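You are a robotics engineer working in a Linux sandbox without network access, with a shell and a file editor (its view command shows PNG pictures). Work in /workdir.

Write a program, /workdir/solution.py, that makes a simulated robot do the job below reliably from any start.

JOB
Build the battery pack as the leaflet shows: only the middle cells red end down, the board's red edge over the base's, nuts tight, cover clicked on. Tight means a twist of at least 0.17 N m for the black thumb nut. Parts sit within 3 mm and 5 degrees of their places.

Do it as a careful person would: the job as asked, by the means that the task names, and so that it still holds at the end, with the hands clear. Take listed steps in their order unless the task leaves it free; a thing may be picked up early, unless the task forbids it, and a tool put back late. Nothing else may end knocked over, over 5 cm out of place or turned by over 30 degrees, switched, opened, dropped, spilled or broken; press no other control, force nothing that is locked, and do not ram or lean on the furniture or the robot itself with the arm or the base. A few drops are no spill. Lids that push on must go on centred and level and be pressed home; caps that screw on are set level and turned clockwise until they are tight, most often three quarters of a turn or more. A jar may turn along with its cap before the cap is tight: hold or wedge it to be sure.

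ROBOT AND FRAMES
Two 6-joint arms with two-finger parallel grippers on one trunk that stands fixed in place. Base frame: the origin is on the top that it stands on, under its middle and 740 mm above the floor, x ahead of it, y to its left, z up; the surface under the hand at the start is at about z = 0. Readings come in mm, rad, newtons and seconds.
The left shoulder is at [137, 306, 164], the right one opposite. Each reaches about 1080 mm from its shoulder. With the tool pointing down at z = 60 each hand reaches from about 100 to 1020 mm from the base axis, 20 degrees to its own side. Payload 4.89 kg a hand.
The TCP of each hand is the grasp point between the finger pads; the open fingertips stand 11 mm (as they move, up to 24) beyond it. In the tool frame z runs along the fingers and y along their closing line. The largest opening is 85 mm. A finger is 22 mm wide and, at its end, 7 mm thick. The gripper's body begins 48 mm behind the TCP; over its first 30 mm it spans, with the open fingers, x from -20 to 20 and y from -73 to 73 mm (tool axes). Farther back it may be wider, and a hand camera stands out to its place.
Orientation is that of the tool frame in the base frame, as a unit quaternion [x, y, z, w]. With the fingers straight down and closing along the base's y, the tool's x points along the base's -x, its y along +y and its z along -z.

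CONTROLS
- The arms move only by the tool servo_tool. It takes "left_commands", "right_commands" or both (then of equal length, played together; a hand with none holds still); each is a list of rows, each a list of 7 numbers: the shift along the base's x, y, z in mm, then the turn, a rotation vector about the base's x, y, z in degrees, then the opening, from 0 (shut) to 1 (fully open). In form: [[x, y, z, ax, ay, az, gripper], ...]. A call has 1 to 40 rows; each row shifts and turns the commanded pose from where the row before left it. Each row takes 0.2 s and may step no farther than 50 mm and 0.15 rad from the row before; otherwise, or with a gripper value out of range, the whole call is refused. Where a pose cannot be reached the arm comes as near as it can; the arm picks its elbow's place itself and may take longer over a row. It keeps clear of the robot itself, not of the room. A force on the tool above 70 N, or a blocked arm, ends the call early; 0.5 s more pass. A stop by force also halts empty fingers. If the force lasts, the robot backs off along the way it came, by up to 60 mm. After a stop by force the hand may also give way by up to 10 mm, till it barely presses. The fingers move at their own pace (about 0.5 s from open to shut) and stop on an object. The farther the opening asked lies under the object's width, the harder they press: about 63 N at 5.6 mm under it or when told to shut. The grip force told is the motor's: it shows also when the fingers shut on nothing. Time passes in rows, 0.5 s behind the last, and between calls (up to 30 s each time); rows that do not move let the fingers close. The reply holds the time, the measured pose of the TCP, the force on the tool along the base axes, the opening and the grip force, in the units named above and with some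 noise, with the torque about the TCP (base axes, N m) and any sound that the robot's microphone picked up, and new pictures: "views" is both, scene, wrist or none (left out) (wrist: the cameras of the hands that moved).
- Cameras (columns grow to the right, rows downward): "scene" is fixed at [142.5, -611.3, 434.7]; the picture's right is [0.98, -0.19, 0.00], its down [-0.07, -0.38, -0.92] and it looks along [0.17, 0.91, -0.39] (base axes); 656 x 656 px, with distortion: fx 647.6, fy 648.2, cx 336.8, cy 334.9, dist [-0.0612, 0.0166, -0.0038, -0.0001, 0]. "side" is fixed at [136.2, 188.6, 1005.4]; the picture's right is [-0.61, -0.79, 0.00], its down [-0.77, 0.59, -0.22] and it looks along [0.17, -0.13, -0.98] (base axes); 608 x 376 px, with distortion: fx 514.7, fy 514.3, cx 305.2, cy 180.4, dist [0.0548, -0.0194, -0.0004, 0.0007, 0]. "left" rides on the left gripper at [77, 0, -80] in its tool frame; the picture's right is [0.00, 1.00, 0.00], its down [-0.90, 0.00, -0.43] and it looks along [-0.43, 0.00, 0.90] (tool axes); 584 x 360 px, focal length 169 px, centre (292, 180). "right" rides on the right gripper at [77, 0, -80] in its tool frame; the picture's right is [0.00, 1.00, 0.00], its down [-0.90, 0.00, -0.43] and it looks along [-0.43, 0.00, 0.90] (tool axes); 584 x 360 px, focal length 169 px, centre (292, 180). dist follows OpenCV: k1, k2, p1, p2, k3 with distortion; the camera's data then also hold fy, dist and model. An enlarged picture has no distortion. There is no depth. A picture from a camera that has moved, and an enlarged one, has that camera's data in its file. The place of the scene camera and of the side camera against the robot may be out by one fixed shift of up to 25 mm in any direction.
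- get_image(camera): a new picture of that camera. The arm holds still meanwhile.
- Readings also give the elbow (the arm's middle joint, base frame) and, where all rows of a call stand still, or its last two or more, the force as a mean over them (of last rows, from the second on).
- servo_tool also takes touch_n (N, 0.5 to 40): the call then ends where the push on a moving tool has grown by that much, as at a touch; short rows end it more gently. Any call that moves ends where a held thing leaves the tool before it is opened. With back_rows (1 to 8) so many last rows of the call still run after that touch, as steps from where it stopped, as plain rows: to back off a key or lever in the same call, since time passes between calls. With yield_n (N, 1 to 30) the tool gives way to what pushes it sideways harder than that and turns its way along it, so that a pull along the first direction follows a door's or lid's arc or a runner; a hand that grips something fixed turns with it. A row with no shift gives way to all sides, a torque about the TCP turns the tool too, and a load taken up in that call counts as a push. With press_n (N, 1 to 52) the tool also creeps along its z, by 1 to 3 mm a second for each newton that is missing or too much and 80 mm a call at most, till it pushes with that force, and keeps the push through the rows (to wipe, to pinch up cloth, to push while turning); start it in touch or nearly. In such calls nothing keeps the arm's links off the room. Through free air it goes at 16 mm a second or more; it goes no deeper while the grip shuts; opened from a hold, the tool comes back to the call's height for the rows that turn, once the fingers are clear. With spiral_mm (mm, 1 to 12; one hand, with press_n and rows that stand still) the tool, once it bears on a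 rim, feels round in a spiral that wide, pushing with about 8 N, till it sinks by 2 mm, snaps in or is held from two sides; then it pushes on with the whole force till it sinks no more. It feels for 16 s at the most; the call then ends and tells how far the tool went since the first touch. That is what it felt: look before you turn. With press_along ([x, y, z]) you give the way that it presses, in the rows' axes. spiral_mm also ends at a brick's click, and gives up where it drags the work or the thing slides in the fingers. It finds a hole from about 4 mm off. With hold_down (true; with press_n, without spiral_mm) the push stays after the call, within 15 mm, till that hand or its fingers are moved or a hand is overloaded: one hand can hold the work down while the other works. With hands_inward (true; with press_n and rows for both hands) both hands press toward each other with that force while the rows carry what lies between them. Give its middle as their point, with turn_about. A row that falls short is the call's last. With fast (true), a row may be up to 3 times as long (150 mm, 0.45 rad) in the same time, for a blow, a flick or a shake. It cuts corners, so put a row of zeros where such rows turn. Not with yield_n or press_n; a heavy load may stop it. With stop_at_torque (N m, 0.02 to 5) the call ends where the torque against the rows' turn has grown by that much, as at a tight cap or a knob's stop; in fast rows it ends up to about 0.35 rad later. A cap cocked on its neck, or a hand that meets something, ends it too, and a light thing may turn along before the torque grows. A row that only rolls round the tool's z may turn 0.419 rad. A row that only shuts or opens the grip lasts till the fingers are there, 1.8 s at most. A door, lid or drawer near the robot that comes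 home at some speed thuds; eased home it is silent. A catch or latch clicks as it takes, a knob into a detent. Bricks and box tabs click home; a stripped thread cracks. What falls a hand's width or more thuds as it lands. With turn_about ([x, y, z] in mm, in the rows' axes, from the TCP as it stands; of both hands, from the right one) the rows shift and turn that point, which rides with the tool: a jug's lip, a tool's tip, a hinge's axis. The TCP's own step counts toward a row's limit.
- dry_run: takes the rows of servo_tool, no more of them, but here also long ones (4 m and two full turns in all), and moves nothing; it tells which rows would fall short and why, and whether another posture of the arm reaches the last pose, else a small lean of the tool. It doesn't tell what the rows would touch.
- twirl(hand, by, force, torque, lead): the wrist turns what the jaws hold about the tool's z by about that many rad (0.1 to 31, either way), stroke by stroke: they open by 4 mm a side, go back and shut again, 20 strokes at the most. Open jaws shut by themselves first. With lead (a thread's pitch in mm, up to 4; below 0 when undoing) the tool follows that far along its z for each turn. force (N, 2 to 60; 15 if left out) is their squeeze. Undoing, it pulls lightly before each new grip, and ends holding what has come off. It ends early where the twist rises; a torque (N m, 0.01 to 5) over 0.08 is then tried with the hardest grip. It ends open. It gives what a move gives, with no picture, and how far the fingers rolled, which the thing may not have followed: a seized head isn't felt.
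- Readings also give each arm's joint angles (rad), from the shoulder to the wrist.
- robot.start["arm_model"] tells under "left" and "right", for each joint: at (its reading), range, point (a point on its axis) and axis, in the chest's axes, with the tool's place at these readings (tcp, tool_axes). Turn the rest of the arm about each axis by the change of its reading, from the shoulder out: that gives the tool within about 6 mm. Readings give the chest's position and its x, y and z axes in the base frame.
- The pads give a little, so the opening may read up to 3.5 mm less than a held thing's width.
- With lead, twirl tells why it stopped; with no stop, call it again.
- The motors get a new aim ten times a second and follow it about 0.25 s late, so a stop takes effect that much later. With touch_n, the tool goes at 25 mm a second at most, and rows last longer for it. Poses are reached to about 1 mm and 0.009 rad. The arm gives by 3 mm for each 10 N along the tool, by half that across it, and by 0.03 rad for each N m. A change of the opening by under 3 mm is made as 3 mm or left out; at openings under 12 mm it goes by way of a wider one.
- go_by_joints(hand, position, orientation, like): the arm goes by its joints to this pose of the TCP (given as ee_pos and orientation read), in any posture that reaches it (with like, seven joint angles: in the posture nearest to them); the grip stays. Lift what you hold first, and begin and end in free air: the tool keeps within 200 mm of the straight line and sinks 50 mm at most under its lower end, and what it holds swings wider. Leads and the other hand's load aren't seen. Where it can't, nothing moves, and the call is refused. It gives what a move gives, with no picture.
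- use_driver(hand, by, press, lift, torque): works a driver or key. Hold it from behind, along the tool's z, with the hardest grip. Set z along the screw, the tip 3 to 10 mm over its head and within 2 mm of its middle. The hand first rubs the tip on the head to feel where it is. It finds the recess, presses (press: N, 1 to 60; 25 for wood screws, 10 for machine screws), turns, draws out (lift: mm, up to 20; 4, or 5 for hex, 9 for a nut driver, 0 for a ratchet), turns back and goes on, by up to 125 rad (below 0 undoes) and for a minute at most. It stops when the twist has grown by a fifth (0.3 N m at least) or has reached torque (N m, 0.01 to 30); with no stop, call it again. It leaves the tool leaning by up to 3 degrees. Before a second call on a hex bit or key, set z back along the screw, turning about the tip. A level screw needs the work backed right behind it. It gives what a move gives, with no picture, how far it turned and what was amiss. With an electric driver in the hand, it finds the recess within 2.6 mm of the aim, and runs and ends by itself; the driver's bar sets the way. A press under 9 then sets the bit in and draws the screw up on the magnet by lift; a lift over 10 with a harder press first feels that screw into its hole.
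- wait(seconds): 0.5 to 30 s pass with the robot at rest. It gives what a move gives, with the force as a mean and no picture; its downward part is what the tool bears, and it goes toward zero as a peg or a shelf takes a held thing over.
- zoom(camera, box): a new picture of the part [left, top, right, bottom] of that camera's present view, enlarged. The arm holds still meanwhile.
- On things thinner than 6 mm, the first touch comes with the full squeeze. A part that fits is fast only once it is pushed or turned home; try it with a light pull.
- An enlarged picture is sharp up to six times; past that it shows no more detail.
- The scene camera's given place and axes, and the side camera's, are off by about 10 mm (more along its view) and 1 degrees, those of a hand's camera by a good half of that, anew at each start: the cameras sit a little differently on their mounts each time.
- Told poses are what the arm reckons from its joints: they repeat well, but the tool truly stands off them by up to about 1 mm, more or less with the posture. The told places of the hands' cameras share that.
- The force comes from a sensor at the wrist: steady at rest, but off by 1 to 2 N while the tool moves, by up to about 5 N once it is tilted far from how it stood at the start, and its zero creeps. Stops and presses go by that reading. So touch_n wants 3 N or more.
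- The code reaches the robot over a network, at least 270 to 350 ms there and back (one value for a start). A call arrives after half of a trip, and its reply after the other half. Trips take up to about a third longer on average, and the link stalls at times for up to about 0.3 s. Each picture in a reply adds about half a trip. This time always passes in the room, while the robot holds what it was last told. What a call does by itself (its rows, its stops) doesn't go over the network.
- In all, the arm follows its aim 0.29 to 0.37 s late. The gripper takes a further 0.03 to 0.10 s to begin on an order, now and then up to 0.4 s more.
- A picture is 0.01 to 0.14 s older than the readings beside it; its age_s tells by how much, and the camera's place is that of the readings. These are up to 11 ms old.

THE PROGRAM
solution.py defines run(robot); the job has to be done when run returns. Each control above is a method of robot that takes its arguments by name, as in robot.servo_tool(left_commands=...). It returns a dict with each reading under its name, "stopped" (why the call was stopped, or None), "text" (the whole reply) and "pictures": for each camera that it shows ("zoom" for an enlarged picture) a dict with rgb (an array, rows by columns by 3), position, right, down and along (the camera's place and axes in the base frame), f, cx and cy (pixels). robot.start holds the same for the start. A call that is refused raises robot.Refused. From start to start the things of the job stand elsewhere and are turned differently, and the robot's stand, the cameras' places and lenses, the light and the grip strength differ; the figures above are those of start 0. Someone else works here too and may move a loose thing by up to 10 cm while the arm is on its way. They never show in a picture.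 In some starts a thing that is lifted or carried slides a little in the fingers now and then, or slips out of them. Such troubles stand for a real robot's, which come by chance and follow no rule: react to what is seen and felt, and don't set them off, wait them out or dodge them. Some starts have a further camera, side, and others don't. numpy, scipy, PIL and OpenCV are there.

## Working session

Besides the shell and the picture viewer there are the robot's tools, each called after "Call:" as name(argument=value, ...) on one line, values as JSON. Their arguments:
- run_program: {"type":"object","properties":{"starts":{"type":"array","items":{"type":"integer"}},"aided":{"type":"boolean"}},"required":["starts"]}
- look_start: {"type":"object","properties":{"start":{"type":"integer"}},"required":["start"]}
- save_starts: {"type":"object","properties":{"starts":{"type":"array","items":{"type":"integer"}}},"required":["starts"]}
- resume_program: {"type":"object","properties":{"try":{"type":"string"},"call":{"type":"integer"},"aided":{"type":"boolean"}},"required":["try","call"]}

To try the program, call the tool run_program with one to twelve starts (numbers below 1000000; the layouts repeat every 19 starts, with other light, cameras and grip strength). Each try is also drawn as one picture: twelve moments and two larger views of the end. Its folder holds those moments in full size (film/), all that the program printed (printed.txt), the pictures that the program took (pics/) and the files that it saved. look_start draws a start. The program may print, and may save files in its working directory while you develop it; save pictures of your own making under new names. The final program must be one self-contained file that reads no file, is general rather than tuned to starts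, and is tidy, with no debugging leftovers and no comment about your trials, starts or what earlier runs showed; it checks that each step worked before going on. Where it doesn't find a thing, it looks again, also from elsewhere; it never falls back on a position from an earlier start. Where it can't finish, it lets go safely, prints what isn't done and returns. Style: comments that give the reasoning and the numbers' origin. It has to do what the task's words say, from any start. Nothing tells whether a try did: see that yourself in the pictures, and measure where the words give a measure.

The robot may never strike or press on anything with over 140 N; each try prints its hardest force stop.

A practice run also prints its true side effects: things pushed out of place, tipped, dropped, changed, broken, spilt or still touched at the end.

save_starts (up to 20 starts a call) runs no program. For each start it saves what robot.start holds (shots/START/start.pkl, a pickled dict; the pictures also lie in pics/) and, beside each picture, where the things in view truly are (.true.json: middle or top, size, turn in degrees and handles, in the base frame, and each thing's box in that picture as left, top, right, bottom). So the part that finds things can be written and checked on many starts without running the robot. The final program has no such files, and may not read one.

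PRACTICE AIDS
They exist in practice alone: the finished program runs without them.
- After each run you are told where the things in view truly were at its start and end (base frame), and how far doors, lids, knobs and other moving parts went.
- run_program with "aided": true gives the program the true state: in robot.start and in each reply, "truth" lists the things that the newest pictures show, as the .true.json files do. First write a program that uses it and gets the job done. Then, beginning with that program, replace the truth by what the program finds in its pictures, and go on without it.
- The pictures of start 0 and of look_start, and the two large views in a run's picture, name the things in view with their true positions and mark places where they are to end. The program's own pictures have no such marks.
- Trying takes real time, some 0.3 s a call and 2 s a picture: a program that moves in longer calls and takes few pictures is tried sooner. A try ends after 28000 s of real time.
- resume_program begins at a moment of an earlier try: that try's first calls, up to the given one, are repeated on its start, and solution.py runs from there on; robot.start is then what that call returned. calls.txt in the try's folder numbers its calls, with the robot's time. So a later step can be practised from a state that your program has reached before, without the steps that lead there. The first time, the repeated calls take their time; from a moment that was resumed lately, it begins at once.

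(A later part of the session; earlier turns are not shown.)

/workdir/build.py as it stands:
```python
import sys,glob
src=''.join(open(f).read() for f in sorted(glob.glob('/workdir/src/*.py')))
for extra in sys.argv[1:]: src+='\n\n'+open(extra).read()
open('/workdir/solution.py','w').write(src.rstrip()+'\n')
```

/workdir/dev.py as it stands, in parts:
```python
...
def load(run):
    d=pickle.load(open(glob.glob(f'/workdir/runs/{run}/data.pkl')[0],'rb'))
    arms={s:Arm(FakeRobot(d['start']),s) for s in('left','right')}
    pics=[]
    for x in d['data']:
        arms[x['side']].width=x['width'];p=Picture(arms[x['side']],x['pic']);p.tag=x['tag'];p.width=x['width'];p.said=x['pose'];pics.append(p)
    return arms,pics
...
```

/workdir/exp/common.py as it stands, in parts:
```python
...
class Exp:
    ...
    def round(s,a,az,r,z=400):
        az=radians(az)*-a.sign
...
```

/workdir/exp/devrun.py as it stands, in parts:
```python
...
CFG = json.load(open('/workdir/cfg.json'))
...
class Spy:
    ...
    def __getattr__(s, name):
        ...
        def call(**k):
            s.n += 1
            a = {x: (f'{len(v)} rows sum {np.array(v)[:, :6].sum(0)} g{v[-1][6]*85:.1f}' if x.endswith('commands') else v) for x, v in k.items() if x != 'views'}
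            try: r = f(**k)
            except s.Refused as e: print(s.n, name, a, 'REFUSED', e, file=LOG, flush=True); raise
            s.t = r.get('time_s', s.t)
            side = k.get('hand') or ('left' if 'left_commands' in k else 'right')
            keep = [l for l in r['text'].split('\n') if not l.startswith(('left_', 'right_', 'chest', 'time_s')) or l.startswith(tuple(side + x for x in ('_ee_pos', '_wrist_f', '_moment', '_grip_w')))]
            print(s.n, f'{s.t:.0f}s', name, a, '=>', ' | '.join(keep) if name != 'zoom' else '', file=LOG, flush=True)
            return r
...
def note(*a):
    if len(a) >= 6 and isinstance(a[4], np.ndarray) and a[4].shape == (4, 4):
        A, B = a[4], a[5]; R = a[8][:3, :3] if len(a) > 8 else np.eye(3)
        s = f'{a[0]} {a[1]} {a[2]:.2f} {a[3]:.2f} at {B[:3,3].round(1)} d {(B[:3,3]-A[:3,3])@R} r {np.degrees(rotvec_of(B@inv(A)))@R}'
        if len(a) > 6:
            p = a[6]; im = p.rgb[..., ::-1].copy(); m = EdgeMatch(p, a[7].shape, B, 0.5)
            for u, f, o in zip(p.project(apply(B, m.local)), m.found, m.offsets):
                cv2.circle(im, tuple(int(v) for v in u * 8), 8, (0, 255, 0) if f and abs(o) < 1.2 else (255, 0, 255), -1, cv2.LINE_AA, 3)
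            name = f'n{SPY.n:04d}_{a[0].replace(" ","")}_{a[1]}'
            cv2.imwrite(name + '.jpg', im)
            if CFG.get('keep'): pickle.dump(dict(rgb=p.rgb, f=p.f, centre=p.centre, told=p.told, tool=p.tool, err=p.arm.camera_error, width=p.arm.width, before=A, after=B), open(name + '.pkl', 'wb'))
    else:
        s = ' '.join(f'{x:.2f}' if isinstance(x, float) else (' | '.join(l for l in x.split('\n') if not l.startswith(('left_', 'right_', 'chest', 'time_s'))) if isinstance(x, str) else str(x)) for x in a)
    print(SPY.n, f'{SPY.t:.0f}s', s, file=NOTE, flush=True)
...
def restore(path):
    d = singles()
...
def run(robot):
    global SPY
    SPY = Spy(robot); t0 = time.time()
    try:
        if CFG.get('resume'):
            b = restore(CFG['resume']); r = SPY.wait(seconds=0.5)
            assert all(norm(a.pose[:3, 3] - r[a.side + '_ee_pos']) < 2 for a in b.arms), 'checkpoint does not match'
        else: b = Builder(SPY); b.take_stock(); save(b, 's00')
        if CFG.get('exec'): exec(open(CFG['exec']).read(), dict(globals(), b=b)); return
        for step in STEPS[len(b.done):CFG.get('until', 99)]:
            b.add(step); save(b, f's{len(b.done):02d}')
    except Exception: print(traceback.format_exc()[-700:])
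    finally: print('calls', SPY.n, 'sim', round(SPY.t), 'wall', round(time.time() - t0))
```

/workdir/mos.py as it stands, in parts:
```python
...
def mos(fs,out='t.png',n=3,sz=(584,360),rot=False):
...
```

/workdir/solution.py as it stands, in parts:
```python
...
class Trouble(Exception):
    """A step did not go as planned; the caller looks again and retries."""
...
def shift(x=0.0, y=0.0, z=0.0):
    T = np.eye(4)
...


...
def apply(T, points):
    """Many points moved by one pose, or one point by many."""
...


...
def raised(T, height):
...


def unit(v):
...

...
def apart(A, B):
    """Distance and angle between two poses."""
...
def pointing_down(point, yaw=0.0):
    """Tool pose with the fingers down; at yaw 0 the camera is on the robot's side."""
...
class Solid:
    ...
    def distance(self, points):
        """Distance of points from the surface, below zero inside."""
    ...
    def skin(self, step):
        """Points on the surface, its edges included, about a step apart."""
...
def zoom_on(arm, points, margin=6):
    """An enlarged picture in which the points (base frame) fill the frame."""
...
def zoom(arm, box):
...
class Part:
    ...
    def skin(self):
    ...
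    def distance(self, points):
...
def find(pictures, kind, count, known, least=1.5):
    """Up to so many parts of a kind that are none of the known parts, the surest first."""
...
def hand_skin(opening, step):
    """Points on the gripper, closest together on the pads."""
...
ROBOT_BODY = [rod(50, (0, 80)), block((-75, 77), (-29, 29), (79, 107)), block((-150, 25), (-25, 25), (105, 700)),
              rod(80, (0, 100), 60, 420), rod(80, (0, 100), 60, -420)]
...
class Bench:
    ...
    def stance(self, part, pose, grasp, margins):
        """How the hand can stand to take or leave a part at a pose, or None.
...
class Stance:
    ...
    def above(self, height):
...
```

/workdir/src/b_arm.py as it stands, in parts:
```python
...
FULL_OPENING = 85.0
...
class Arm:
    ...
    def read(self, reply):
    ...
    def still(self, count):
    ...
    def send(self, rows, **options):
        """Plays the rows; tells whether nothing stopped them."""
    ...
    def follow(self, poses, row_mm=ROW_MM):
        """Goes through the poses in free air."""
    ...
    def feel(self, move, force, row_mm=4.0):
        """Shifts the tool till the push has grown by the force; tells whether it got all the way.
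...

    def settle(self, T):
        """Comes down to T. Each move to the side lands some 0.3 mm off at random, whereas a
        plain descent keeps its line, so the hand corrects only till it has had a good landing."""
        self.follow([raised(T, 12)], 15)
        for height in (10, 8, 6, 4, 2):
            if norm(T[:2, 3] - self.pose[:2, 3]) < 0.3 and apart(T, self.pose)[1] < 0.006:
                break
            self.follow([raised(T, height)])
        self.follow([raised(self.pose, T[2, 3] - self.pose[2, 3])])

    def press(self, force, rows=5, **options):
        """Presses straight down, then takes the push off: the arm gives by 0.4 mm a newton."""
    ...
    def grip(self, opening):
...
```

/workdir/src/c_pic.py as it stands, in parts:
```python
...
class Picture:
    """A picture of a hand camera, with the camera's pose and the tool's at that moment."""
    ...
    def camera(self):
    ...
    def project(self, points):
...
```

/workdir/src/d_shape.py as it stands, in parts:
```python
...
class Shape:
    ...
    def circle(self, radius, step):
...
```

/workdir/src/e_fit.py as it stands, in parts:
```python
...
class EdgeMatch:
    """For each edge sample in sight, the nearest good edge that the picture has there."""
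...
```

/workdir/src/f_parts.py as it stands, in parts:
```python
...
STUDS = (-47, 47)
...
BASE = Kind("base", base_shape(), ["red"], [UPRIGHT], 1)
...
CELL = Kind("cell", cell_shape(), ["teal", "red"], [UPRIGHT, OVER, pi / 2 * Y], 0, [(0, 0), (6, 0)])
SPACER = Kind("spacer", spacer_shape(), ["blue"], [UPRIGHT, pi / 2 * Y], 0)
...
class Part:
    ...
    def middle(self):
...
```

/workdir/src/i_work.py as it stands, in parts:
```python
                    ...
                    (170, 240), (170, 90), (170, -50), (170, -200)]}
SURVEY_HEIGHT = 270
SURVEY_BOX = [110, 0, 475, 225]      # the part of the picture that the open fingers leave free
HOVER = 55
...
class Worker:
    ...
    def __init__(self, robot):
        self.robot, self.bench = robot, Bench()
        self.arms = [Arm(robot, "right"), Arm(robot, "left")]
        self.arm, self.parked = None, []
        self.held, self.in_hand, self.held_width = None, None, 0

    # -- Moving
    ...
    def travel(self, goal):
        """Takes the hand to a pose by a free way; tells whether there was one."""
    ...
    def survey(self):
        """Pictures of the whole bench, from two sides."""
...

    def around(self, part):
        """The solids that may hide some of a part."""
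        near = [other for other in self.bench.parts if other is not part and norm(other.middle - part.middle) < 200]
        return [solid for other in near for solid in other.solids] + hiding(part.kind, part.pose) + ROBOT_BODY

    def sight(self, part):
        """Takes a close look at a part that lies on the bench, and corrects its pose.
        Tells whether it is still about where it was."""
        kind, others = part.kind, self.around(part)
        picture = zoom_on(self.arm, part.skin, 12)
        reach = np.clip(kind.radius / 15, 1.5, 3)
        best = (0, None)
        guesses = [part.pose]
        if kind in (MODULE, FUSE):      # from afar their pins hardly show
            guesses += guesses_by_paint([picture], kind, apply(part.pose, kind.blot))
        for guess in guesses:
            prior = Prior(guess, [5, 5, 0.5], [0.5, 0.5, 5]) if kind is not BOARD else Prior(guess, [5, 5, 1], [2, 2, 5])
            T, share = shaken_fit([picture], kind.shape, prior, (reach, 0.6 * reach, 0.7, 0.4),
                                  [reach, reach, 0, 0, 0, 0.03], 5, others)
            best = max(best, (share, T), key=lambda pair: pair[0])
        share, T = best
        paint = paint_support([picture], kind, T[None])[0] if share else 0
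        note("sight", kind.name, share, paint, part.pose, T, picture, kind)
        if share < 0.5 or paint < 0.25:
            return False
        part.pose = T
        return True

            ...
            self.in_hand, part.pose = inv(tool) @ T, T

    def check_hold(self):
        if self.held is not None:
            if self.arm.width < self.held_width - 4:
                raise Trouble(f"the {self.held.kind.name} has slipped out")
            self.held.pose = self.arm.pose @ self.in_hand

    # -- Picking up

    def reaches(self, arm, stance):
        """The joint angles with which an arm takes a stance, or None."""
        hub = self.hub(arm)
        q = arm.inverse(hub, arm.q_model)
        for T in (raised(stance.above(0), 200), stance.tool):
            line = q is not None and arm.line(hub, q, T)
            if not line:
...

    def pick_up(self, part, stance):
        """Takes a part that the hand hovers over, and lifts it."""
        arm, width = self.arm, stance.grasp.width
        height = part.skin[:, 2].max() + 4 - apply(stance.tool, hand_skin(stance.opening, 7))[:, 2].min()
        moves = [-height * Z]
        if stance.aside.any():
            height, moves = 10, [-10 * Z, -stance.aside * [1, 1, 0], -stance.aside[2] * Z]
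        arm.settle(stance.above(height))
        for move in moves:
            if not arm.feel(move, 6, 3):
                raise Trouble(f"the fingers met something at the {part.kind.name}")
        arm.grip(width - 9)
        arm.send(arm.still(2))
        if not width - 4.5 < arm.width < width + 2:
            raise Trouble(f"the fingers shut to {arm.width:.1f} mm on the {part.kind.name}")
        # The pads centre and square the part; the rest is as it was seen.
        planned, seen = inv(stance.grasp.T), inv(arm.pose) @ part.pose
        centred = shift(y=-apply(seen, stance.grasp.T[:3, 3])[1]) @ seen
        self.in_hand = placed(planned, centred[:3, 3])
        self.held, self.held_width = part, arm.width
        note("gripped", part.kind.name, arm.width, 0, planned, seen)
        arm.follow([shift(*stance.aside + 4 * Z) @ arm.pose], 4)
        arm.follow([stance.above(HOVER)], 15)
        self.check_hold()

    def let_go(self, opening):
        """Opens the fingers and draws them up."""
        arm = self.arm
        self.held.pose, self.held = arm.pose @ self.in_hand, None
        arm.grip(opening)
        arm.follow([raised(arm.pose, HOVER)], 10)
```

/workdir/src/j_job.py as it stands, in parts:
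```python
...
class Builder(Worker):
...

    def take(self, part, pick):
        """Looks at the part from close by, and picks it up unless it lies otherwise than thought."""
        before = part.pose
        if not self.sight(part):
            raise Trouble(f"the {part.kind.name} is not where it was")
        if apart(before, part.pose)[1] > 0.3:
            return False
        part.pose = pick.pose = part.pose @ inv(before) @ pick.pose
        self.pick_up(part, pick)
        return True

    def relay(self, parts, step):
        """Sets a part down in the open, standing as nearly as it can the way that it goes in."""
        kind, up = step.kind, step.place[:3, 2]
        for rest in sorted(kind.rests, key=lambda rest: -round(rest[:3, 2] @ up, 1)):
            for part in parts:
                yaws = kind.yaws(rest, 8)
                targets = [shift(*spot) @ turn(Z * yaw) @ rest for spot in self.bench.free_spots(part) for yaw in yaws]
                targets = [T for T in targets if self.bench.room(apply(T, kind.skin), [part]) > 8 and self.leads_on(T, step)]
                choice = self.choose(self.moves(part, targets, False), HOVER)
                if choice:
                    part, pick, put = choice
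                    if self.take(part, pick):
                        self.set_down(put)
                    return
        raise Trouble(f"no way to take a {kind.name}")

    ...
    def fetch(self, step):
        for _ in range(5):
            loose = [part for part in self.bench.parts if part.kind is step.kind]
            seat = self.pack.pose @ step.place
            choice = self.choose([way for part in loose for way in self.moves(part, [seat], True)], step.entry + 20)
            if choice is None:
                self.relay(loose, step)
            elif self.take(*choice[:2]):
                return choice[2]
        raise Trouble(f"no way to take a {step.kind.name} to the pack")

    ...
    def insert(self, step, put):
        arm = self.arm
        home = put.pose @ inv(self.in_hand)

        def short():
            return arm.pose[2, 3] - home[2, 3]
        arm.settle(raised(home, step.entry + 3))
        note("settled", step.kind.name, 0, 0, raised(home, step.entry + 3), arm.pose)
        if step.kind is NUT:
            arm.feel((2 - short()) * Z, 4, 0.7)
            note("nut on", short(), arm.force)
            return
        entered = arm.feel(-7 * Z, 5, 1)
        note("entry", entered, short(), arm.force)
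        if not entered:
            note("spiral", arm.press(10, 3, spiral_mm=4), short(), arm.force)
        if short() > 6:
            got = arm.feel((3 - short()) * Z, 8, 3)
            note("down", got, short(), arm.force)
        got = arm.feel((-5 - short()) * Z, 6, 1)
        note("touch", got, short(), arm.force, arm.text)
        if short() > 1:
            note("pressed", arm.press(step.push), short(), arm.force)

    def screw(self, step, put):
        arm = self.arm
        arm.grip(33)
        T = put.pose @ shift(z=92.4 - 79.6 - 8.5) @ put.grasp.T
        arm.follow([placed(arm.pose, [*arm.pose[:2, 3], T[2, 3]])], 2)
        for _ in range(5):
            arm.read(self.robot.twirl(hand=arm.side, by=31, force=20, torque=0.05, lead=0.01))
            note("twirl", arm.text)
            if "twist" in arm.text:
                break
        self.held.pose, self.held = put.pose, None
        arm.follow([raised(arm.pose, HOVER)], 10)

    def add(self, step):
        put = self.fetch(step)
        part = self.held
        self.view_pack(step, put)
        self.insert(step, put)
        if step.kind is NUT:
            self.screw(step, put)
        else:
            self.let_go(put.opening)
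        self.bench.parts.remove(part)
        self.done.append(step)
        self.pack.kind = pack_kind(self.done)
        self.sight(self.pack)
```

```bash
cd /workdir; cp -r src /tmp/src_bak1; python - <<'E'
import re
p='src/i_work.py'; s=open(p).read()
s=s.replace('''        self.held, self.in_hand, self.held_width = None, None, 0
''','''        self.held, self.grasp, self.in_hand, self.held_width = None, None, None, 0
        self.lost = []      # parts that are no longer where they were seen
''')
s=s.replace('''    def around(self, part):''','''    def look_round(self, point):
        """Pictures of the bench round a point, from five places."""
        pictures = []
        if self.held is None:
            self.arm.opening = FULL_OPENING
        for offset in ((30, 0), (-40, -90), (100, -90), (100, 90), (-40, 90)):
            x, y = point[:2] + offset
            for yaw in (0, pi / 2, -pi / 2):
                if self.travel(pointing_down([np.clip(x, 170, 470), y, SEARCH_HEIGHT], yaw)):
                    pictures.append(self.unblocked(zoom(self.arm, SURVEY_BOX)))
                    break
        return pictures

    def unblocked(self, picture):
        """Tells a picture what the held part hides in it."""
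        if self.held is not None:
            picture.fingers += self.held.solids
        return picture

    def lose(self, part, why):
        """Notes that a part has to be searched for, and gives the trouble to raise."""
        self.lost.append(part)
        self.bench.parts.remove(part)
        return Trouble(f"the {part.kind.name} {why}")

    def search(self):
        """Finds the lost parts again: round their last places, else on the whole bench."""
        while self.lost:
            part = self.lost[-1]
            found = find(self.look_round(part.middle), part.kind, 1, self.bench.parts, 1.8)
            if not found and self.held is None:
                found = find(self.survey(), part.kind, 1, self.bench.parts)
            if not found:
                raise Trouble(f"the {part.kind.name} is nowhere to be seen")
            note("found", part.kind.name, 0, 0, part.pose, found[0].pose)
            part.pose = found[0].pose
            self.bench.parts.append(self.lost.pop())

    def around(self, part):''')
s=s.replace('SURVEY_HEIGHT = 270','SURVEY_HEIGHT, SEARCH_HEIGHT = 270, 220')
s=s.replace('''        picture = zoom_on(self.arm, part.skin, 12)
        reach =''','''        picture = self.unblocked(zoom_on(self.arm, part.skin, 12))
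        reach =''')
a=s.index('    def check_hold(self):'); b=s.index('    # -- Picking up')
s=s[:a]+'''    def check_hold(self):
        part = self.held
        if part is not None:
            part.pose = self.arm.pose @ self.in_hand
            if self.arm.width < self.held_width - 4:
                self.held = None
                raise self.lose(part, "has slipped out")

'''+s[b:]
a=s.index('    def pick_up(self'); b=s.index('        # The pads centre')
s=s[:a]+'''    def pick_up(self, part, stance):
        """Takes a part that the hand hovers over, and lifts it. Tells whether it did: a close
        look may show that the part lies otherwise than thought, which calls for a new plan."""
        arm, width = self.arm, stance.grasp.width
        height = part.skin[:, 2].max() + 4 - apply(stance.tool, hand_skin(stance.opening, 7))[:, 2].min()
        moves = [-height * Z]
        if stance.aside.any():
            height, moves = 10, [-10 * Z, -stance.aside * [1, 1, 0], -stance.aside[2] * Z]
        # One look from where it hovers, and one just before the fingers go round the part.
        for look in range(2):
            before = part.pose
            if not self.sight(part):
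                raise self.lose(part, "is not where it was")
            if apart(before, part.pose)[1] > 0.3:
                return False
            stance.pose = part.pose @ inv(before) @ stance.pose
            if look == 0 or apart(arm.pose, stance.above(height))[0] > 1.5:
                arm.settle(stance.above(height), 0.6)
        self.way_out = [stance.above(height)]
        if not all(arm.feel(move, 6, 3) for move in moves):
            raise self.lose(part, "is not free to be taken")
        arm.grip(width - 9)
        arm.send(arm.still(2))
        if not width - 4.5 < arm.width < width + 2:
            arm.grip(stance.opening)
            raise self.lose(part, "is not between the fingers")
'''+s[b:]
s=s.replace('''        self.held, self.held_width = part, arm.width
''','''        self.held, self.grasp, self.held_width = part, stance.grasp, arm.width
''')
s=s.replace('''        arm.follow([stance.above(HOVER)], 15)
        self.check_hold()
''','''        arm.follow([stance.above(HOVER)], 15)
        self.check_hold()
        return True
''')
s=s.replace('''        self.way_out = [stance.above(height)]
''','')
s+='''    def back_off(self):
        """After a trouble: draws the hand up, from under the trunk's plate first back."""
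        arm = self.arm
        for move in (0 * Z, *(45 * sign * unit(arm.pose[:3, 2] * [1, 1, 0]) for sign in (-1, 1))):
            points = apply(shift(*move) @ arm.pose, hand_skin(round(arm.width), 7))
            if min(solid.distance(points + rise * Z).min() for solid in ROBOT_BODY for rise in (20, 60)) > 2:
                arm.feel(move + 3 * Z, 15)
                arm.feel(max(0, min(70, 200 - arm.pose[2, 3])) * Z, 15, 5)
                break
        try:
            self.check_hold()
        except Trouble as trouble:
            print(trouble)


'''
s=s.replace('''        arm.follow([raised(arm.pose, HOVER)], 10)


    def back_off''','''        arm.follow([raised(arm.pose, HOVER)], 10)

    def back_off''')
open(p,'w').write(s)

p='src/b_arm.py'; s=open(p).read()
s=s.replace('def settle(self, T):','def settle(self, T, within=0.3):').replace('self.pose[:2, 3]) < 0.3 and apart(T, self.pose)[1] < 0.006','self.pose[:2, 3]) < within and apart(T, self.pose)[1] < 0.02 * within')
open(p,'w').write(s)

p='src/j_job.py'; s=open(p).read()
a=s.index('    def take(self'); b=s.index('    def relay(')
s=s[:a]+s[b:]
s=s.replace('self.take(part, pick)','self.pick_up(part, pick)').replace('self.take(*choice[:2])','self.pick_up(*choice[:2])')
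s=s.replace('''    def add(self, step):
        put = self.fetch(step)''','''    def add(self, step):
        for _ in range(4):
            try:
                self.search()
                return self.attempt(step)
            except Trouble as trouble:
                note("TROUBLE", trouble)
                self.back_off()
                if self.held is not None:
                    raise
        raise Trouble(f"the {step.kind.name} can't be put in")

    def attempt(self, step):
        put = self.fetch(step)''')
a=s.index('        entered = arm.feel'); b=s.index('    def screw(')
s=s[:a]+'''        for _ in range(4):
            got = True
            if short() > step.entry:
                got = arm.feel(-7 * Z, 5, 1)
                note("entry", got, short(), arm.force)
            if got and short() > 6:
                got = arm.feel((3 - short()) * Z, 7, 3)
                note("down", got, short(), arm.force)
            if got:
                got = arm.feel((-5 - short()) * Z, 6, 1)
                note("touch", got, short(), arm.force)
            if short() < 2:
                return
            note("spiral", arm.press(12, 3, spiral_mm=3), short(), arm.force)
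            if short() < 2:
                return
        raise Trouble(f"the {step.kind.name} does not go in")

'''+s[b:]
open(p,'w').write(s)
p='exp/devrun.py'; s=open(p).read()
s=s.replace("if not l.startswith(('left_', 'right_', 'chest', 'time_s'))) if isinstance","if not l.startswith(('left_', 'right_', 'chest', 'time_s')) and 'joints allow' not in l) if isinstance")
s=s.replace("if not l.startswith(('left_', 'right_', 'chest', 'time_s')) or l.startswith(tuple","if not l.startswith(('left_', 'right_', 'chest', 'time_s')) and 'joints allow' not in l or l.startswith(tuple")
s=s.replace("b = restore(CFG['resume']);","b = restore(CFG['resume']); b.__dict__.setdefault('lost', []);")
open(p,'w').write(s)
E
tail -30 src/i_work.py; echo '{"keep":1,"until":11,"resume":"/workdir/runs/018_start0/s09.ckpt"}' > cfg.json; python build.py exp/devrun.py; python -m pyflakes solution.py 2>/dev/null | head; ls runs | tail -3
```

```text
        self.in_hand = placed(planned, centred[:3, 3])
        self.held, self.grasp, self.held_width = part, stance.grasp, arm.width
        note("gripped", part.kind.name, arm.width, 0, planned, seen)
        arm.follow([shift(*stance.aside + 4 * Z) @ arm.pose], 4)
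        arm.follow([stance.above(HOVER)], 15)
        self.check_hold()
        return True

    def let_go(self, opening):
        """Opens the fingers and draws them up."""
        arm = self.arm
        self.held.pose, self.held = arm.pose @ self.in_hand, None
        arm.grip(opening)
        arm.follow([raised(arm.pose, HOVER)], 10)

    def back_off(self):
        """After a trouble: draws the hand up, from under the trunk's plate first back."""
        arm = self.arm
        for move in (0 * Z, *(45 * sign * unit(arm.pose[:3, 2] * [1, 1, 0]) for sign in (-1, 1))):
            points = apply(shift(*move) @ arm.pose, hand_skin(round(arm.width), 7))
            if min(solid.distance(points + rise * Z).min() for solid in ROBOT_BODY for rise in (20, 60)) > 2:
                arm.feel(move + 3 * Z, 15)
                arm.feel(max(0, min(70, 200 - arm.pose[2, 3])) * Z, 15, 5)
                break
        try:
            self.check_hold()
        except Trouble as trouble:
            print(trouble)


016_start0
017_start0
018_start0
```

Call:
resume_program(try="018_start0", call=400)

```text
start 0: the program ran to its end; ended at 783 s after 84 calls; force stops 0; side effects: none; picture: runs/019_start0/film.png
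truly, at the start (base frame, mm): battery pack base middle [252.0, 118.0, 44.0], turned -84.0 degrees; cell holder middle [342.0, 246.0, 9.0], turned -176.0 degrees; cell holder middle [341.0, 380.0, 9.0], turned 83.0 degrees; teal cell middle [178.0, -38.0, 38.0], turned 82.0 degrees; teal cell middle [184.0, 3.0, 38.0], turned 152.0 degrees; teal cell middle [177.0, -157.0, 32.0], turned -12.0 degrees; teal cell middle [266.0, 12.0, 32.0], turned -156.0 degrees; teal cell middle [217.0, -86.0, 38.0], turned 2.0 degrees; teal cell middle [223.0, -45.0, 38.0], turned 72.0 degrees; blue spacer middle [238.0, 287.0, 15.0], turned 85.0 degrees; blue spacer middle [306.0, -117.0, 15.0], turned 15.0 degrees; green contact board middle [452.0, -39.0, 16.0], turned 176.0 degrees; black thumb nut middle [418.0, 160.0, 8.0], turned 79.0 degrees; black thumb nut middle [478.0, 221.0, 8.0], turned -55.0 degrees; yellow blade fuse middle [346.0, -25.0, 3.0], turned -99.0 degrees; purple balance module middle [145.0, 109.0, 7.0], turned 10.0 degrees
truly, at the end (base frame, mm): battery pack base middle [253.0, 118.0, 44.0], turned -84.0 degrees; cell holder middle [253.0, 118.0, 23.0], turned 96.0 degrees; cell holder middle [253.0, 118.0, 70.0], turned 96.0 degrees; teal cell middle [238.0, 92.0, 46.0], turned -24.0 degrees; teal cell middle [273.0, 96.0, 46.0], turned -169.0 degrees; teal cell middle [235.0, 116.0, 46.0], turned -25.0 degrees; teal cell middle [233.0, 140.0, 46.0], turned 75.0 degrees; blue spacer middle [248.0, 165.0, 47.0], turned 84.0 degrees; blue spacer middle [258.0, 72.0, 47.0], turned 27.0 degrees; green contact board middle [253.0, 118.0, 86.0], turned -84.0 degrees; black thumb nut middle [418.0, 160.0, 8.0], turned 79.0 degrees; black thumb nut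 middle [478.0, 221.0, 8.0], turned -55.0 degrees; yellow blade fuse middle [346.0, -25.0, 3.0], turned -99.0 degrees; purple balance module middle [145.0, 109.0, 7.0], turned 10.0 degrees; orange pack cover middle [474.0, 338.0, 66.0], turned -93.0 degrees; fuse block middle [398.0, 63.0, 7.0], turned -90.0 degrees
calls 484 sim 782 wall 165
```

```bash
cd /workdir; cut -c1-240 runs/019_start0/notes.txt; ls runs/019_start0 | head -50
```

```text
404 642s chosen holder right 0 78 11.50 [0. 0. 0.] 68 5.80
405 642s sight holder 1.00 0.98 at [341.4 380.    0. ] d [-0.16  0.29 -1.16] r [-0.07  0.21 -0.  ]
408 646s sight holder 0.22 0.14 at [334.8 379.1   0.1] d [-6.56 -0.92  0.09] r [-0.06 -0.12 -3.18]
408 646s TROUBLE the holder is not where it was
419 666s found holder 0.00 0.00 at [276.6 382.4   0.5] d [-64.82   2.44   0.46] r [ 0.25  0.28 -3.26]
422 673s chosen holder right 0 78 11.50 [0. 0. 0.] 68 5.80
423 673s sight holder 1.00 0.97 at [276.6 382.5   0.3] d [ 0.07  0.1  -0.22] r [-0.16 -0.18 -0.01]
426 678s sight holder 1.00 0.95 at [276.5 382.7   0.1] d [-0.1   0.14 -0.16] r [ 0.06 -0.08  0.02]
429 684s gripped holder 58.00 0.00 at [ 0.3  0.2 23.8] d [0.28 0.24 0.44] r [0.29 0.23 0.19]
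434 691s sight pack 0.64 0.15 at [253.1 118.3   1.6] d [ 0.19 -0.45  0.76] r [-0.64 -0.39 -0.03]
437 695s sight pack 0.69 0.45 at [253.6 119.    0.5] d [ 0.68  0.3  -0.41] r [-0.5  -0.52  0.18]
440 699s in hand holder 0.95 0.00 at [253.  118.2 104.4] d [ 0.1   0.15 -0.12] r [0.35 0.18 0.06]
447 712s settled holder 0.00 0.00 at [253.4 118.9 116.6] d [0.02 0.04 0.44] r [-0.07 -0.34 -0.06]
448 715s entry True 25.34 [ 0.4  0.5 -0.7]
449 718s down True 2.84 [ 0.3  0.6 -1.6]
450 720s touch False 0.94 [0.3 0.6 0.5]
453 724s sight pack 0.77 0.42 at [252.8 118.7   0.6] d [-0.8  -0.33  0.17] r [-0.16  0.33 -0.2 ]
453 CHECKPOINT s10
456 730s chosen board right 0 42 11.10 [0. 0. 0.] 32 5.00
457 730s sight board 0.87 0.59 at [451.4 -38.2   9.9] d [ 0.13  0.13 -0.24] r [-0.06 -0.01  0.15]
461 736s sight board 0.85 0.70 at [451.  -38.4   9.9] d [-0.44 -0.28 -0.01] r [ 0.03 -0.17 -0.01]
464 743s gripped board 22.10 0.00 at [-0.6  0.7 27.6] d [-0.57  0.67 -0.53] r [ 0.02 -0.16 -0.22]
470 758s sight pack 0.70 0.31 at [253.4 118.    1.6] d [ 0.56 -0.68  0.92] r [-0.08 -0.04  0.09]
473 762s in hand board 0.75 0.00 at [253.2 117.7 105.5] d [0.26 0.3  0.43] r [ 0.17 -0.23 -0.21]
478 771s settled board 0.00 0.00 at [252.9 117.8 121.5] d [-0.15 -0.19 -0.09] r [-0.1   0.04 -0.08]
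479 774s entry True 6.81 [ 0.5  0.5 -1.3]
480 776s down True 3.61 [ 0.3 -0.2 -1. ]
481 778s touch False 0.21 [0.6 0.1 0.5]
484 782s sight pack 0.88 0.48 at [252.9 118.5   2.2] d [-0.45  0.51  0.63] r [ 0.15  0.03 -0.19]
484 CHECKPOINT s11
calls.txt
film
film.png
log.txt
n0405_sight_holder.jpg
n0405_sight_holder.pkl
n0408_sight_holder.jpg
n0408_sight_holder.pkl
n0423_sight_holder.jpg
n0423_sight_holder.pkl
n0426_sight_holder.jpg
n0426_sight_holder.pkl
n0434_sight_pack.jpg
n0434_sight_pack.pkl
n0437_sight_pack.jpg
n0437_sight_pack.pkl
n0440_inhand_holder.jpg
n0440_inhand_holder.pkl
n0453_sight_pack.jpg
n0453_sight_pack.pkl
n0457_sight_board.jpg
n0457_sight_board.pkl
n0461_sight_board.jpg
n0461_sight_board.pkl
n0470_sight_pack.jpg
n0470_sight_pack.pkl
n0473_inhand_board.jpg
n0473_inhand_board.pkl
n0484_sight_pack.jpg
n0484_sight_pack.pkl
notes.txt
pics
printed.txt
s10.ckpt
s11.ckpt
solution.py
```

View /workdir/runs/019_start0/film.png

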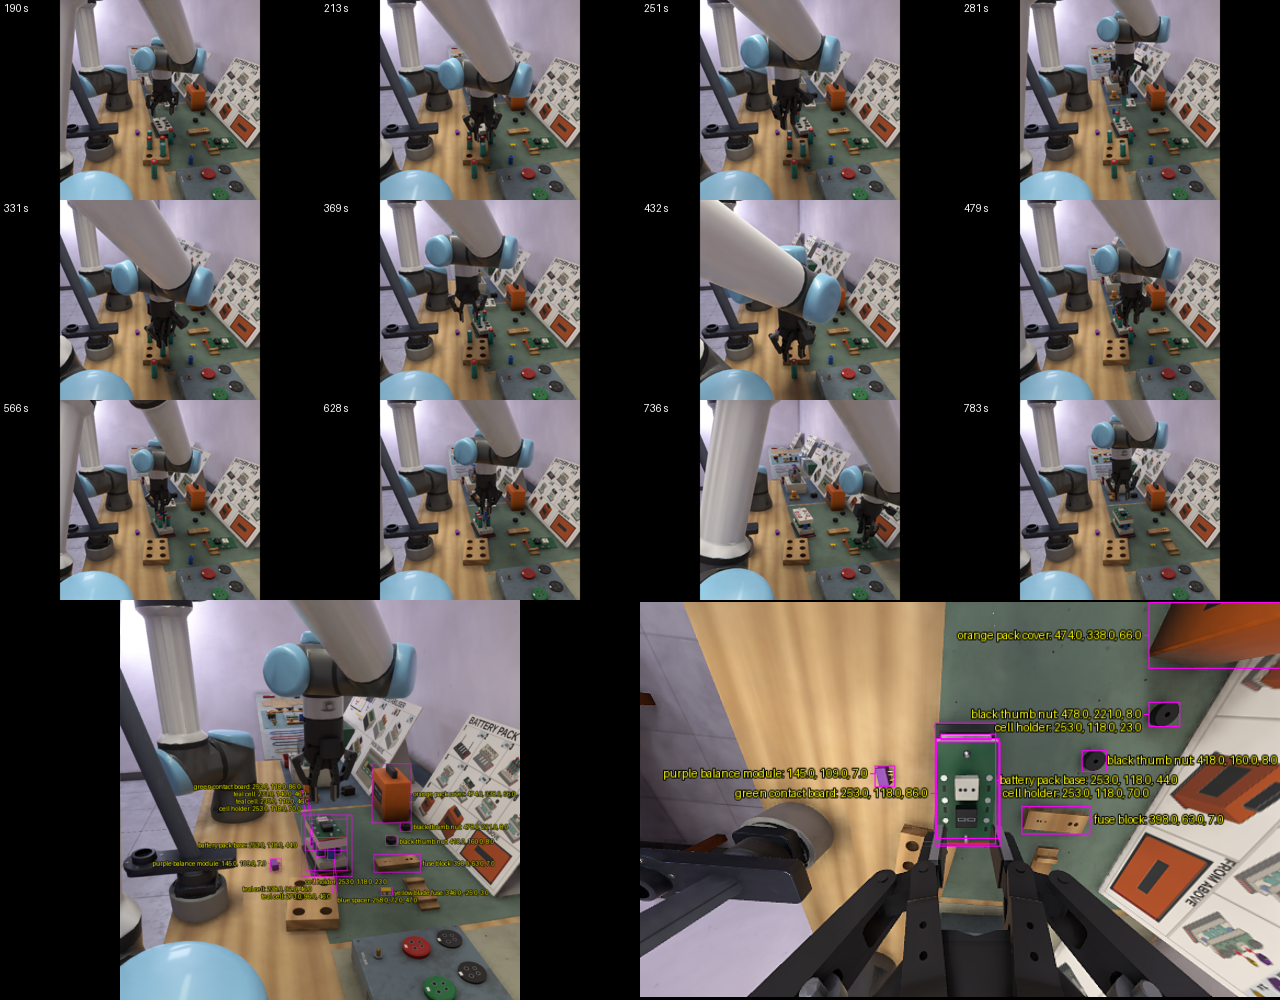

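```bash
cd /workdir
echo '{"keep":1,"until":12,"resume":"/workdir/runs/019_start0/s11.ckpt"}' > cfg.json; python build.py exp/devrun.py
```

```text
(no output)
```

Call:
resume_program(try="019_start0", call=484)

```text
start 0: the program ran to its end; ended at 814 s after 18 calls; force stops 0; side effects: pack nut0 is still touched; picture: runs/020_start0/film.png
truly, at the start (base frame, mm): battery pack base middle [252.0, 118.0, 44.0], turned -84.0 degrees; cell holder middle [342.0, 246.0, 9.0], turned -176.0 degrees; cell holder middle [341.0, 380.0, 9.0], turned 83.0 degrees; teal cell middle [178.0, -38.0, 38.0], turned 82.0 degrees; teal cell middle [184.0, 3.0, 38.0], turned 152.0 degrees; teal cell middle [177.0, -157.0, 32.0], turned -12.0 degrees; teal cell middle [266.0, 12.0, 32.0], turned -156.0 degrees; teal cell middle [217.0, -86.0, 38.0], turned 2.0 degrees; teal cell middle [223.0, -45.0, 38.0], turned 72.0 degrees; blue spacer middle [238.0, 287.0, 15.0], turned 85.0 degrees; blue spacer middle [306.0, -117.0, 15.0], turned 15.0 degrees; green contact board middle [452.0, -39.0, 16.0], turned 176.0 degrees; black thumb nut middle [418.0, 160.0, 8.0], turned 79.0 degrees; black thumb nut middle [478.0, 221.0, 8.0], turned -55.0 degrees; yellow blade fuse middle [346.0, -25.0, 3.0], turned -99.0 degrees; purple balance module middle [145.0, 109.0, 7.0], turned 10.0 degrees
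truly, at the end (base frame, mm): battery pack base middle [253.0, 118.0, 44.0], turned -84.0 degrees; cell holder middle [253.0, 118.0, 23.0], turned 96.0 degrees; cell holder middle [253.0, 118.0, 70.0], turned 96.0 degrees; teal cell middle [268.0, 144.0, 46.0], turned 107.0 degrees; teal cell middle [270.0, 120.0, 46.0], turned 162.0 degrees; teal cell middle [238.0, 92.0, 46.0], turned -24.0 degrees; teal cell middle [273.0, 96.0, 46.0], turned -169.0 degrees; teal cell middle [235.0, 116.0, 46.0], turned -25.0 degrees; teal cell middle [233.0, 140.0, 46.0], turned 75.0 degrees; blue spacer middle [248.0, 165.0, 47.0], turned 84.0 degrees; blue spacer middle [258.0, 72.0, 47.0], turned 27.0 degrees; green contact board middle [253.0, 118.0, 86.0], turned -84.0 degrees; black thumb nut middle [248.0, 165.0, 175.0], turned 74.0 degrees; black thumb nut middle [478.0, 221.0, 8.0], turned -55.0 degrees; yellow blade fuse middle [346.0, -25.0, 3.0], turned -99.0 degrees; purple balance module middle [145.0, 109.0, 7.0], turned 10.0 degrees
Traceback (most recent call last):
  File "solution.py", line 1902, in run
    b.add(step); save(b, f's{len(b.done):02d}')
    ~~~~~^^^^^^
  File "solution.py", line 1812, in add
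    return self.attempt(step)
           ~~~~~~~~~~~~^^^^^^
  File "solution.py", line 1823, in attempt
    self.view_pack(step, put)
    ~~~~~~~~~~~~~~^^^^^^^^^^^
  File "solution.py", line 1759, in view_pack
    raise Trouble("the pack is not where it was")
<run_path>.Trouble: the pack is not where it was

calls 502 sim 814 wall 25
```

```bash
cd /workdir; cut -c1-240 runs/020_start0/notes.txt; python -c "
from mos import mos
import glob
f=sorted(glob.glob('runs/019_start0/n*pack.jpg'))+sorted(glob.glob('runs/020_start0/n*.jpg'))+sorted(glob.glob('runs/019_start0/n*inhand*.jpg'))
print(f);mos(f,'/tmp/m.png',3,(584,360))"; cat mos.py
```

```text
488 789s chosen nut right 0 45 11.50 [0. 0. 0.] 35 5.90
489 789s sight nut 0.89 1.00 at [418.1 159.6   0.1] d [0.72 0.15 0.04] r [ 0.14 -0.23 -0.  ]
492 793s sight nut 0.91 1.00 at [417.9 159.4   0.3] d [-0.25 -0.25  0.14] r [ 0.08 -0.07  0.62]
495 800s gripped nut 23.20 0.00 at [ 0.1 -0.8 32.8] d [ 0.08 -0.78  0.17] r [  -0.01   -0.04 -120.51]
500 807s sight pack 0.74 0.20 at [253.2 118.1   1.9] d [ 0.28 -0.47 -0.24] r [-0.34 -0.03 -0.04]
500 807s TROUBLE the pack is not where it was
['runs/019_start0/n0434_sight_pack.jpg', 'runs/019_start0/n0437_sight_pack.jpg', 'runs/019_start0/n0453_sight_pack.jpg', 'runs/019_start0/n0470_sight_pack.jpg', 'runs/019_start0/n0484_sight_pack.jpg', 'runs/020_start0/n0489_sight_nut.jpg', 'runs/020_start0/n0492_sight_nut.jpg', 'runs/020_start0/n0500_sight_pack.jpg', 'runs/019_start0/n0440_inhand_holder.jpg', 'runs/019_start0/n0473_inhand_board.jpg']
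import cv2,numpy as np,glob,sys
def mos(fs,out='t.png',n=3,sz=(584,360),rot=False):
    ims=[]
    for f in fs:
        i=cv2.imread(f) if isinstance(f,str) else f
        if rot: i=cv2.rotate(i,cv2.ROTATE_180)
        i=cv2.resize(i,sz,interpolation=cv2.INTER_AREA)
        if isinstance(f,str): cv2.putText(i,f.split('/')[-1][:-4],(3,14),0,0.45,(255,255,0),1)
        ims.append(i)
    while len(ims)%n: ims.append(ims[0]*0)
    cv2.imwrite(out,np.vstack([np.hstack(ims[i:i+n]) for i in range(0,len(ims),n)]))
if __name__=='__main__': mos(sys.argv[1:])
```

View /tmp/m.png

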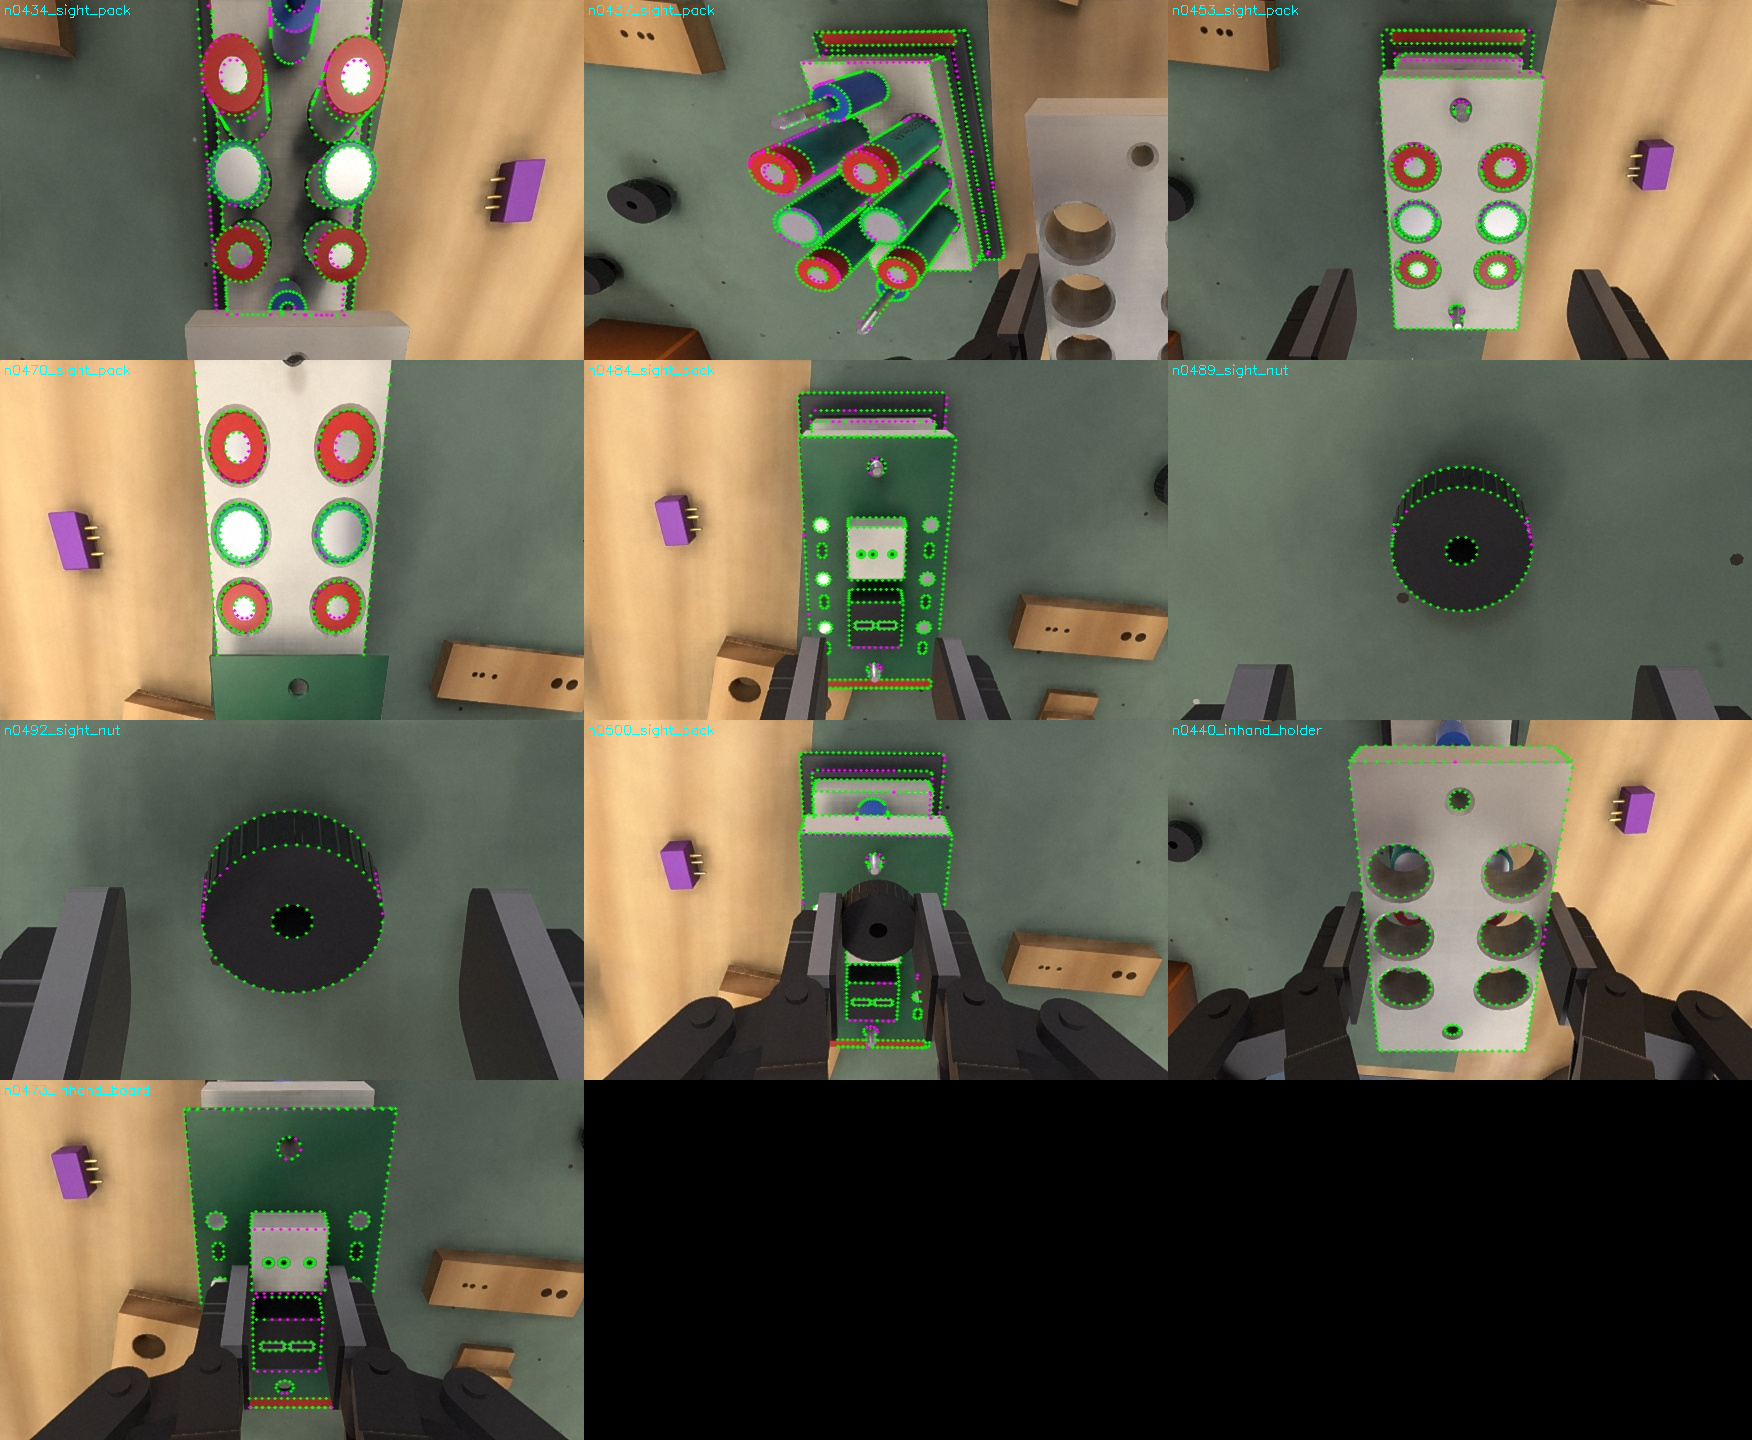

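```bash
cd /workdir; cat >> dev.py <<'E'

class KeptArm: pass
def kept(path):
    d=pickle.load(open(path,'rb'));a=KeptArm();a.camera_error=d['err'];a.width=d['width'];a.told_mount=inv(d['tool'])@d['told']
    T=d['told'];p=Picture(a,dict(rgb=d['rgb'],f=d['f'],cx=d['centre'][0]+.5,cy=d['centre'][1]+.5,right=T[:3,0],down=T[:3,1],along=T[:3,2],position=T[:3,3]))
    p.before,p.after,p.name=d['before'],d['after'],path.split('/')[-1][:-4];return p
def crop(p,point,r,items=(),size=500):
    c=p.project(point);rp=r*p.f/norm(point-p.camera[:3,3]);k=size/2/rp
    M=np.array([[k,0,size/2-k*c[0]],[0,k,size/2-k*c[1]]]);im=cv2.warpAffine(p.rgb[...,::-1].copy(),M,(size,size),flags=cv2.INTER_CUBIC)
    for shape,T in items:
        m=EdgeMatch(p,shape,T,0.5)
        for u,f,o in zip(p.project(apply(T,m.local)),m.found,m.offsets):
            cv2.circle(im,tuple(int(v) for v in (M@[*u,1])*8),12,(0,255,0) if f and abs(o)<1 else (255,0,255),-1,cv2.LINE_AA,3)
    return im
E
ls runs/018_start0/*.pkl runs/014_start0/*.pkl | xargs -n1 basename | tr '\n' ' '; cat > /tmp/a.py <<'E'
from dev import *
ims=[]
for f in sorted(glob.glob('runs/018_start0/n*inhand_cell.pkl'))[:3]+sorted(glob.glob('runs/018_start0/n*inhand_spacer.pkl'))[:1]:
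    p=kept(f);k=CELL if 'cell' in f else SPACER
    top=max([apply(p.after,[0,0,z]) for z in (0,2*k.middle[2])],key=lambda v:v[2])
    ims.append(crop(p,top-5*Z,18,[(k.shape,p.after)],450))
p=kept('runs/019_start0/n0437_sight_pack.pkl')
for x in STUDS: ims.append(crop(p,apply(p.after,[x,0,72]),22,[],450))
p=kept(sorted(glob.glob('runs/014_start0/n*sight_pack.pkl'))[0])
for x in STUDS: ims.append(crop(p,apply(p.after,[x,0,72]),25,[(BASE.shape,p.after)],450))
mos(ims,'/tmp/m.png',4,(450,450))
E
PYTHONPATH=. python /tmp/a.py
```

```text
n0115_sight_holder.pkl n0126_sight_base.pkl n0129_inhand_holder.pkl n0139_sight_pack.pkl n0143_sight_cell.pkl n0154_sight_pack.pkl n0157_inhand_cell.pkl n0144_sight_cell.pkl n0159_sight_pack.pkl n0162_inhand_cell.pkl n0171_sight_pack.pkl n0175_sight_cell.pkl n0190_sight_pack.pkl n0193_inhand_cell.pkl n0206_sight_pack.pkl n0210_sight_cell.pkl n0225_sight_pack.pkl n0228_inhand_cell.pkl n0241_sight_pack.pkl n0245_sight_cell.pkl n0260_sight_pack.pkl n0263_inhand_cell.pkl n0276_sight_pack.pkl n0280_sight_cell.pkl n0290_sight_pack.pkl n0293_inhand_cell.pkl n0305_sight_pack.pkl n0309_sight_cell.pkl n0319_sight_pack.pkl n0322_inhand_cell.pkl n0332_sight_pack.pkl n0336_sight_spacer.pkl n0351_sight_pack.pkl n0354_inhand_spacer.pkl n0363_sight_pack.pkl n0367_sight_spacer.pkl n0382_sight_pack.pkl n0385_inhand_spacer.pkl n0400_sight_pack.pkl n0404_sight_holder.pkl Traceback (most recent call last):
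  File "/tmp/a.py", line 1, in <module>
    from dev import *
  File "/workdir/dev.py", line 1, in <module>
    import glob,pickle,sys,numpy as np,cv2
ModuleNotFoundError: No module named 'cv2'
```

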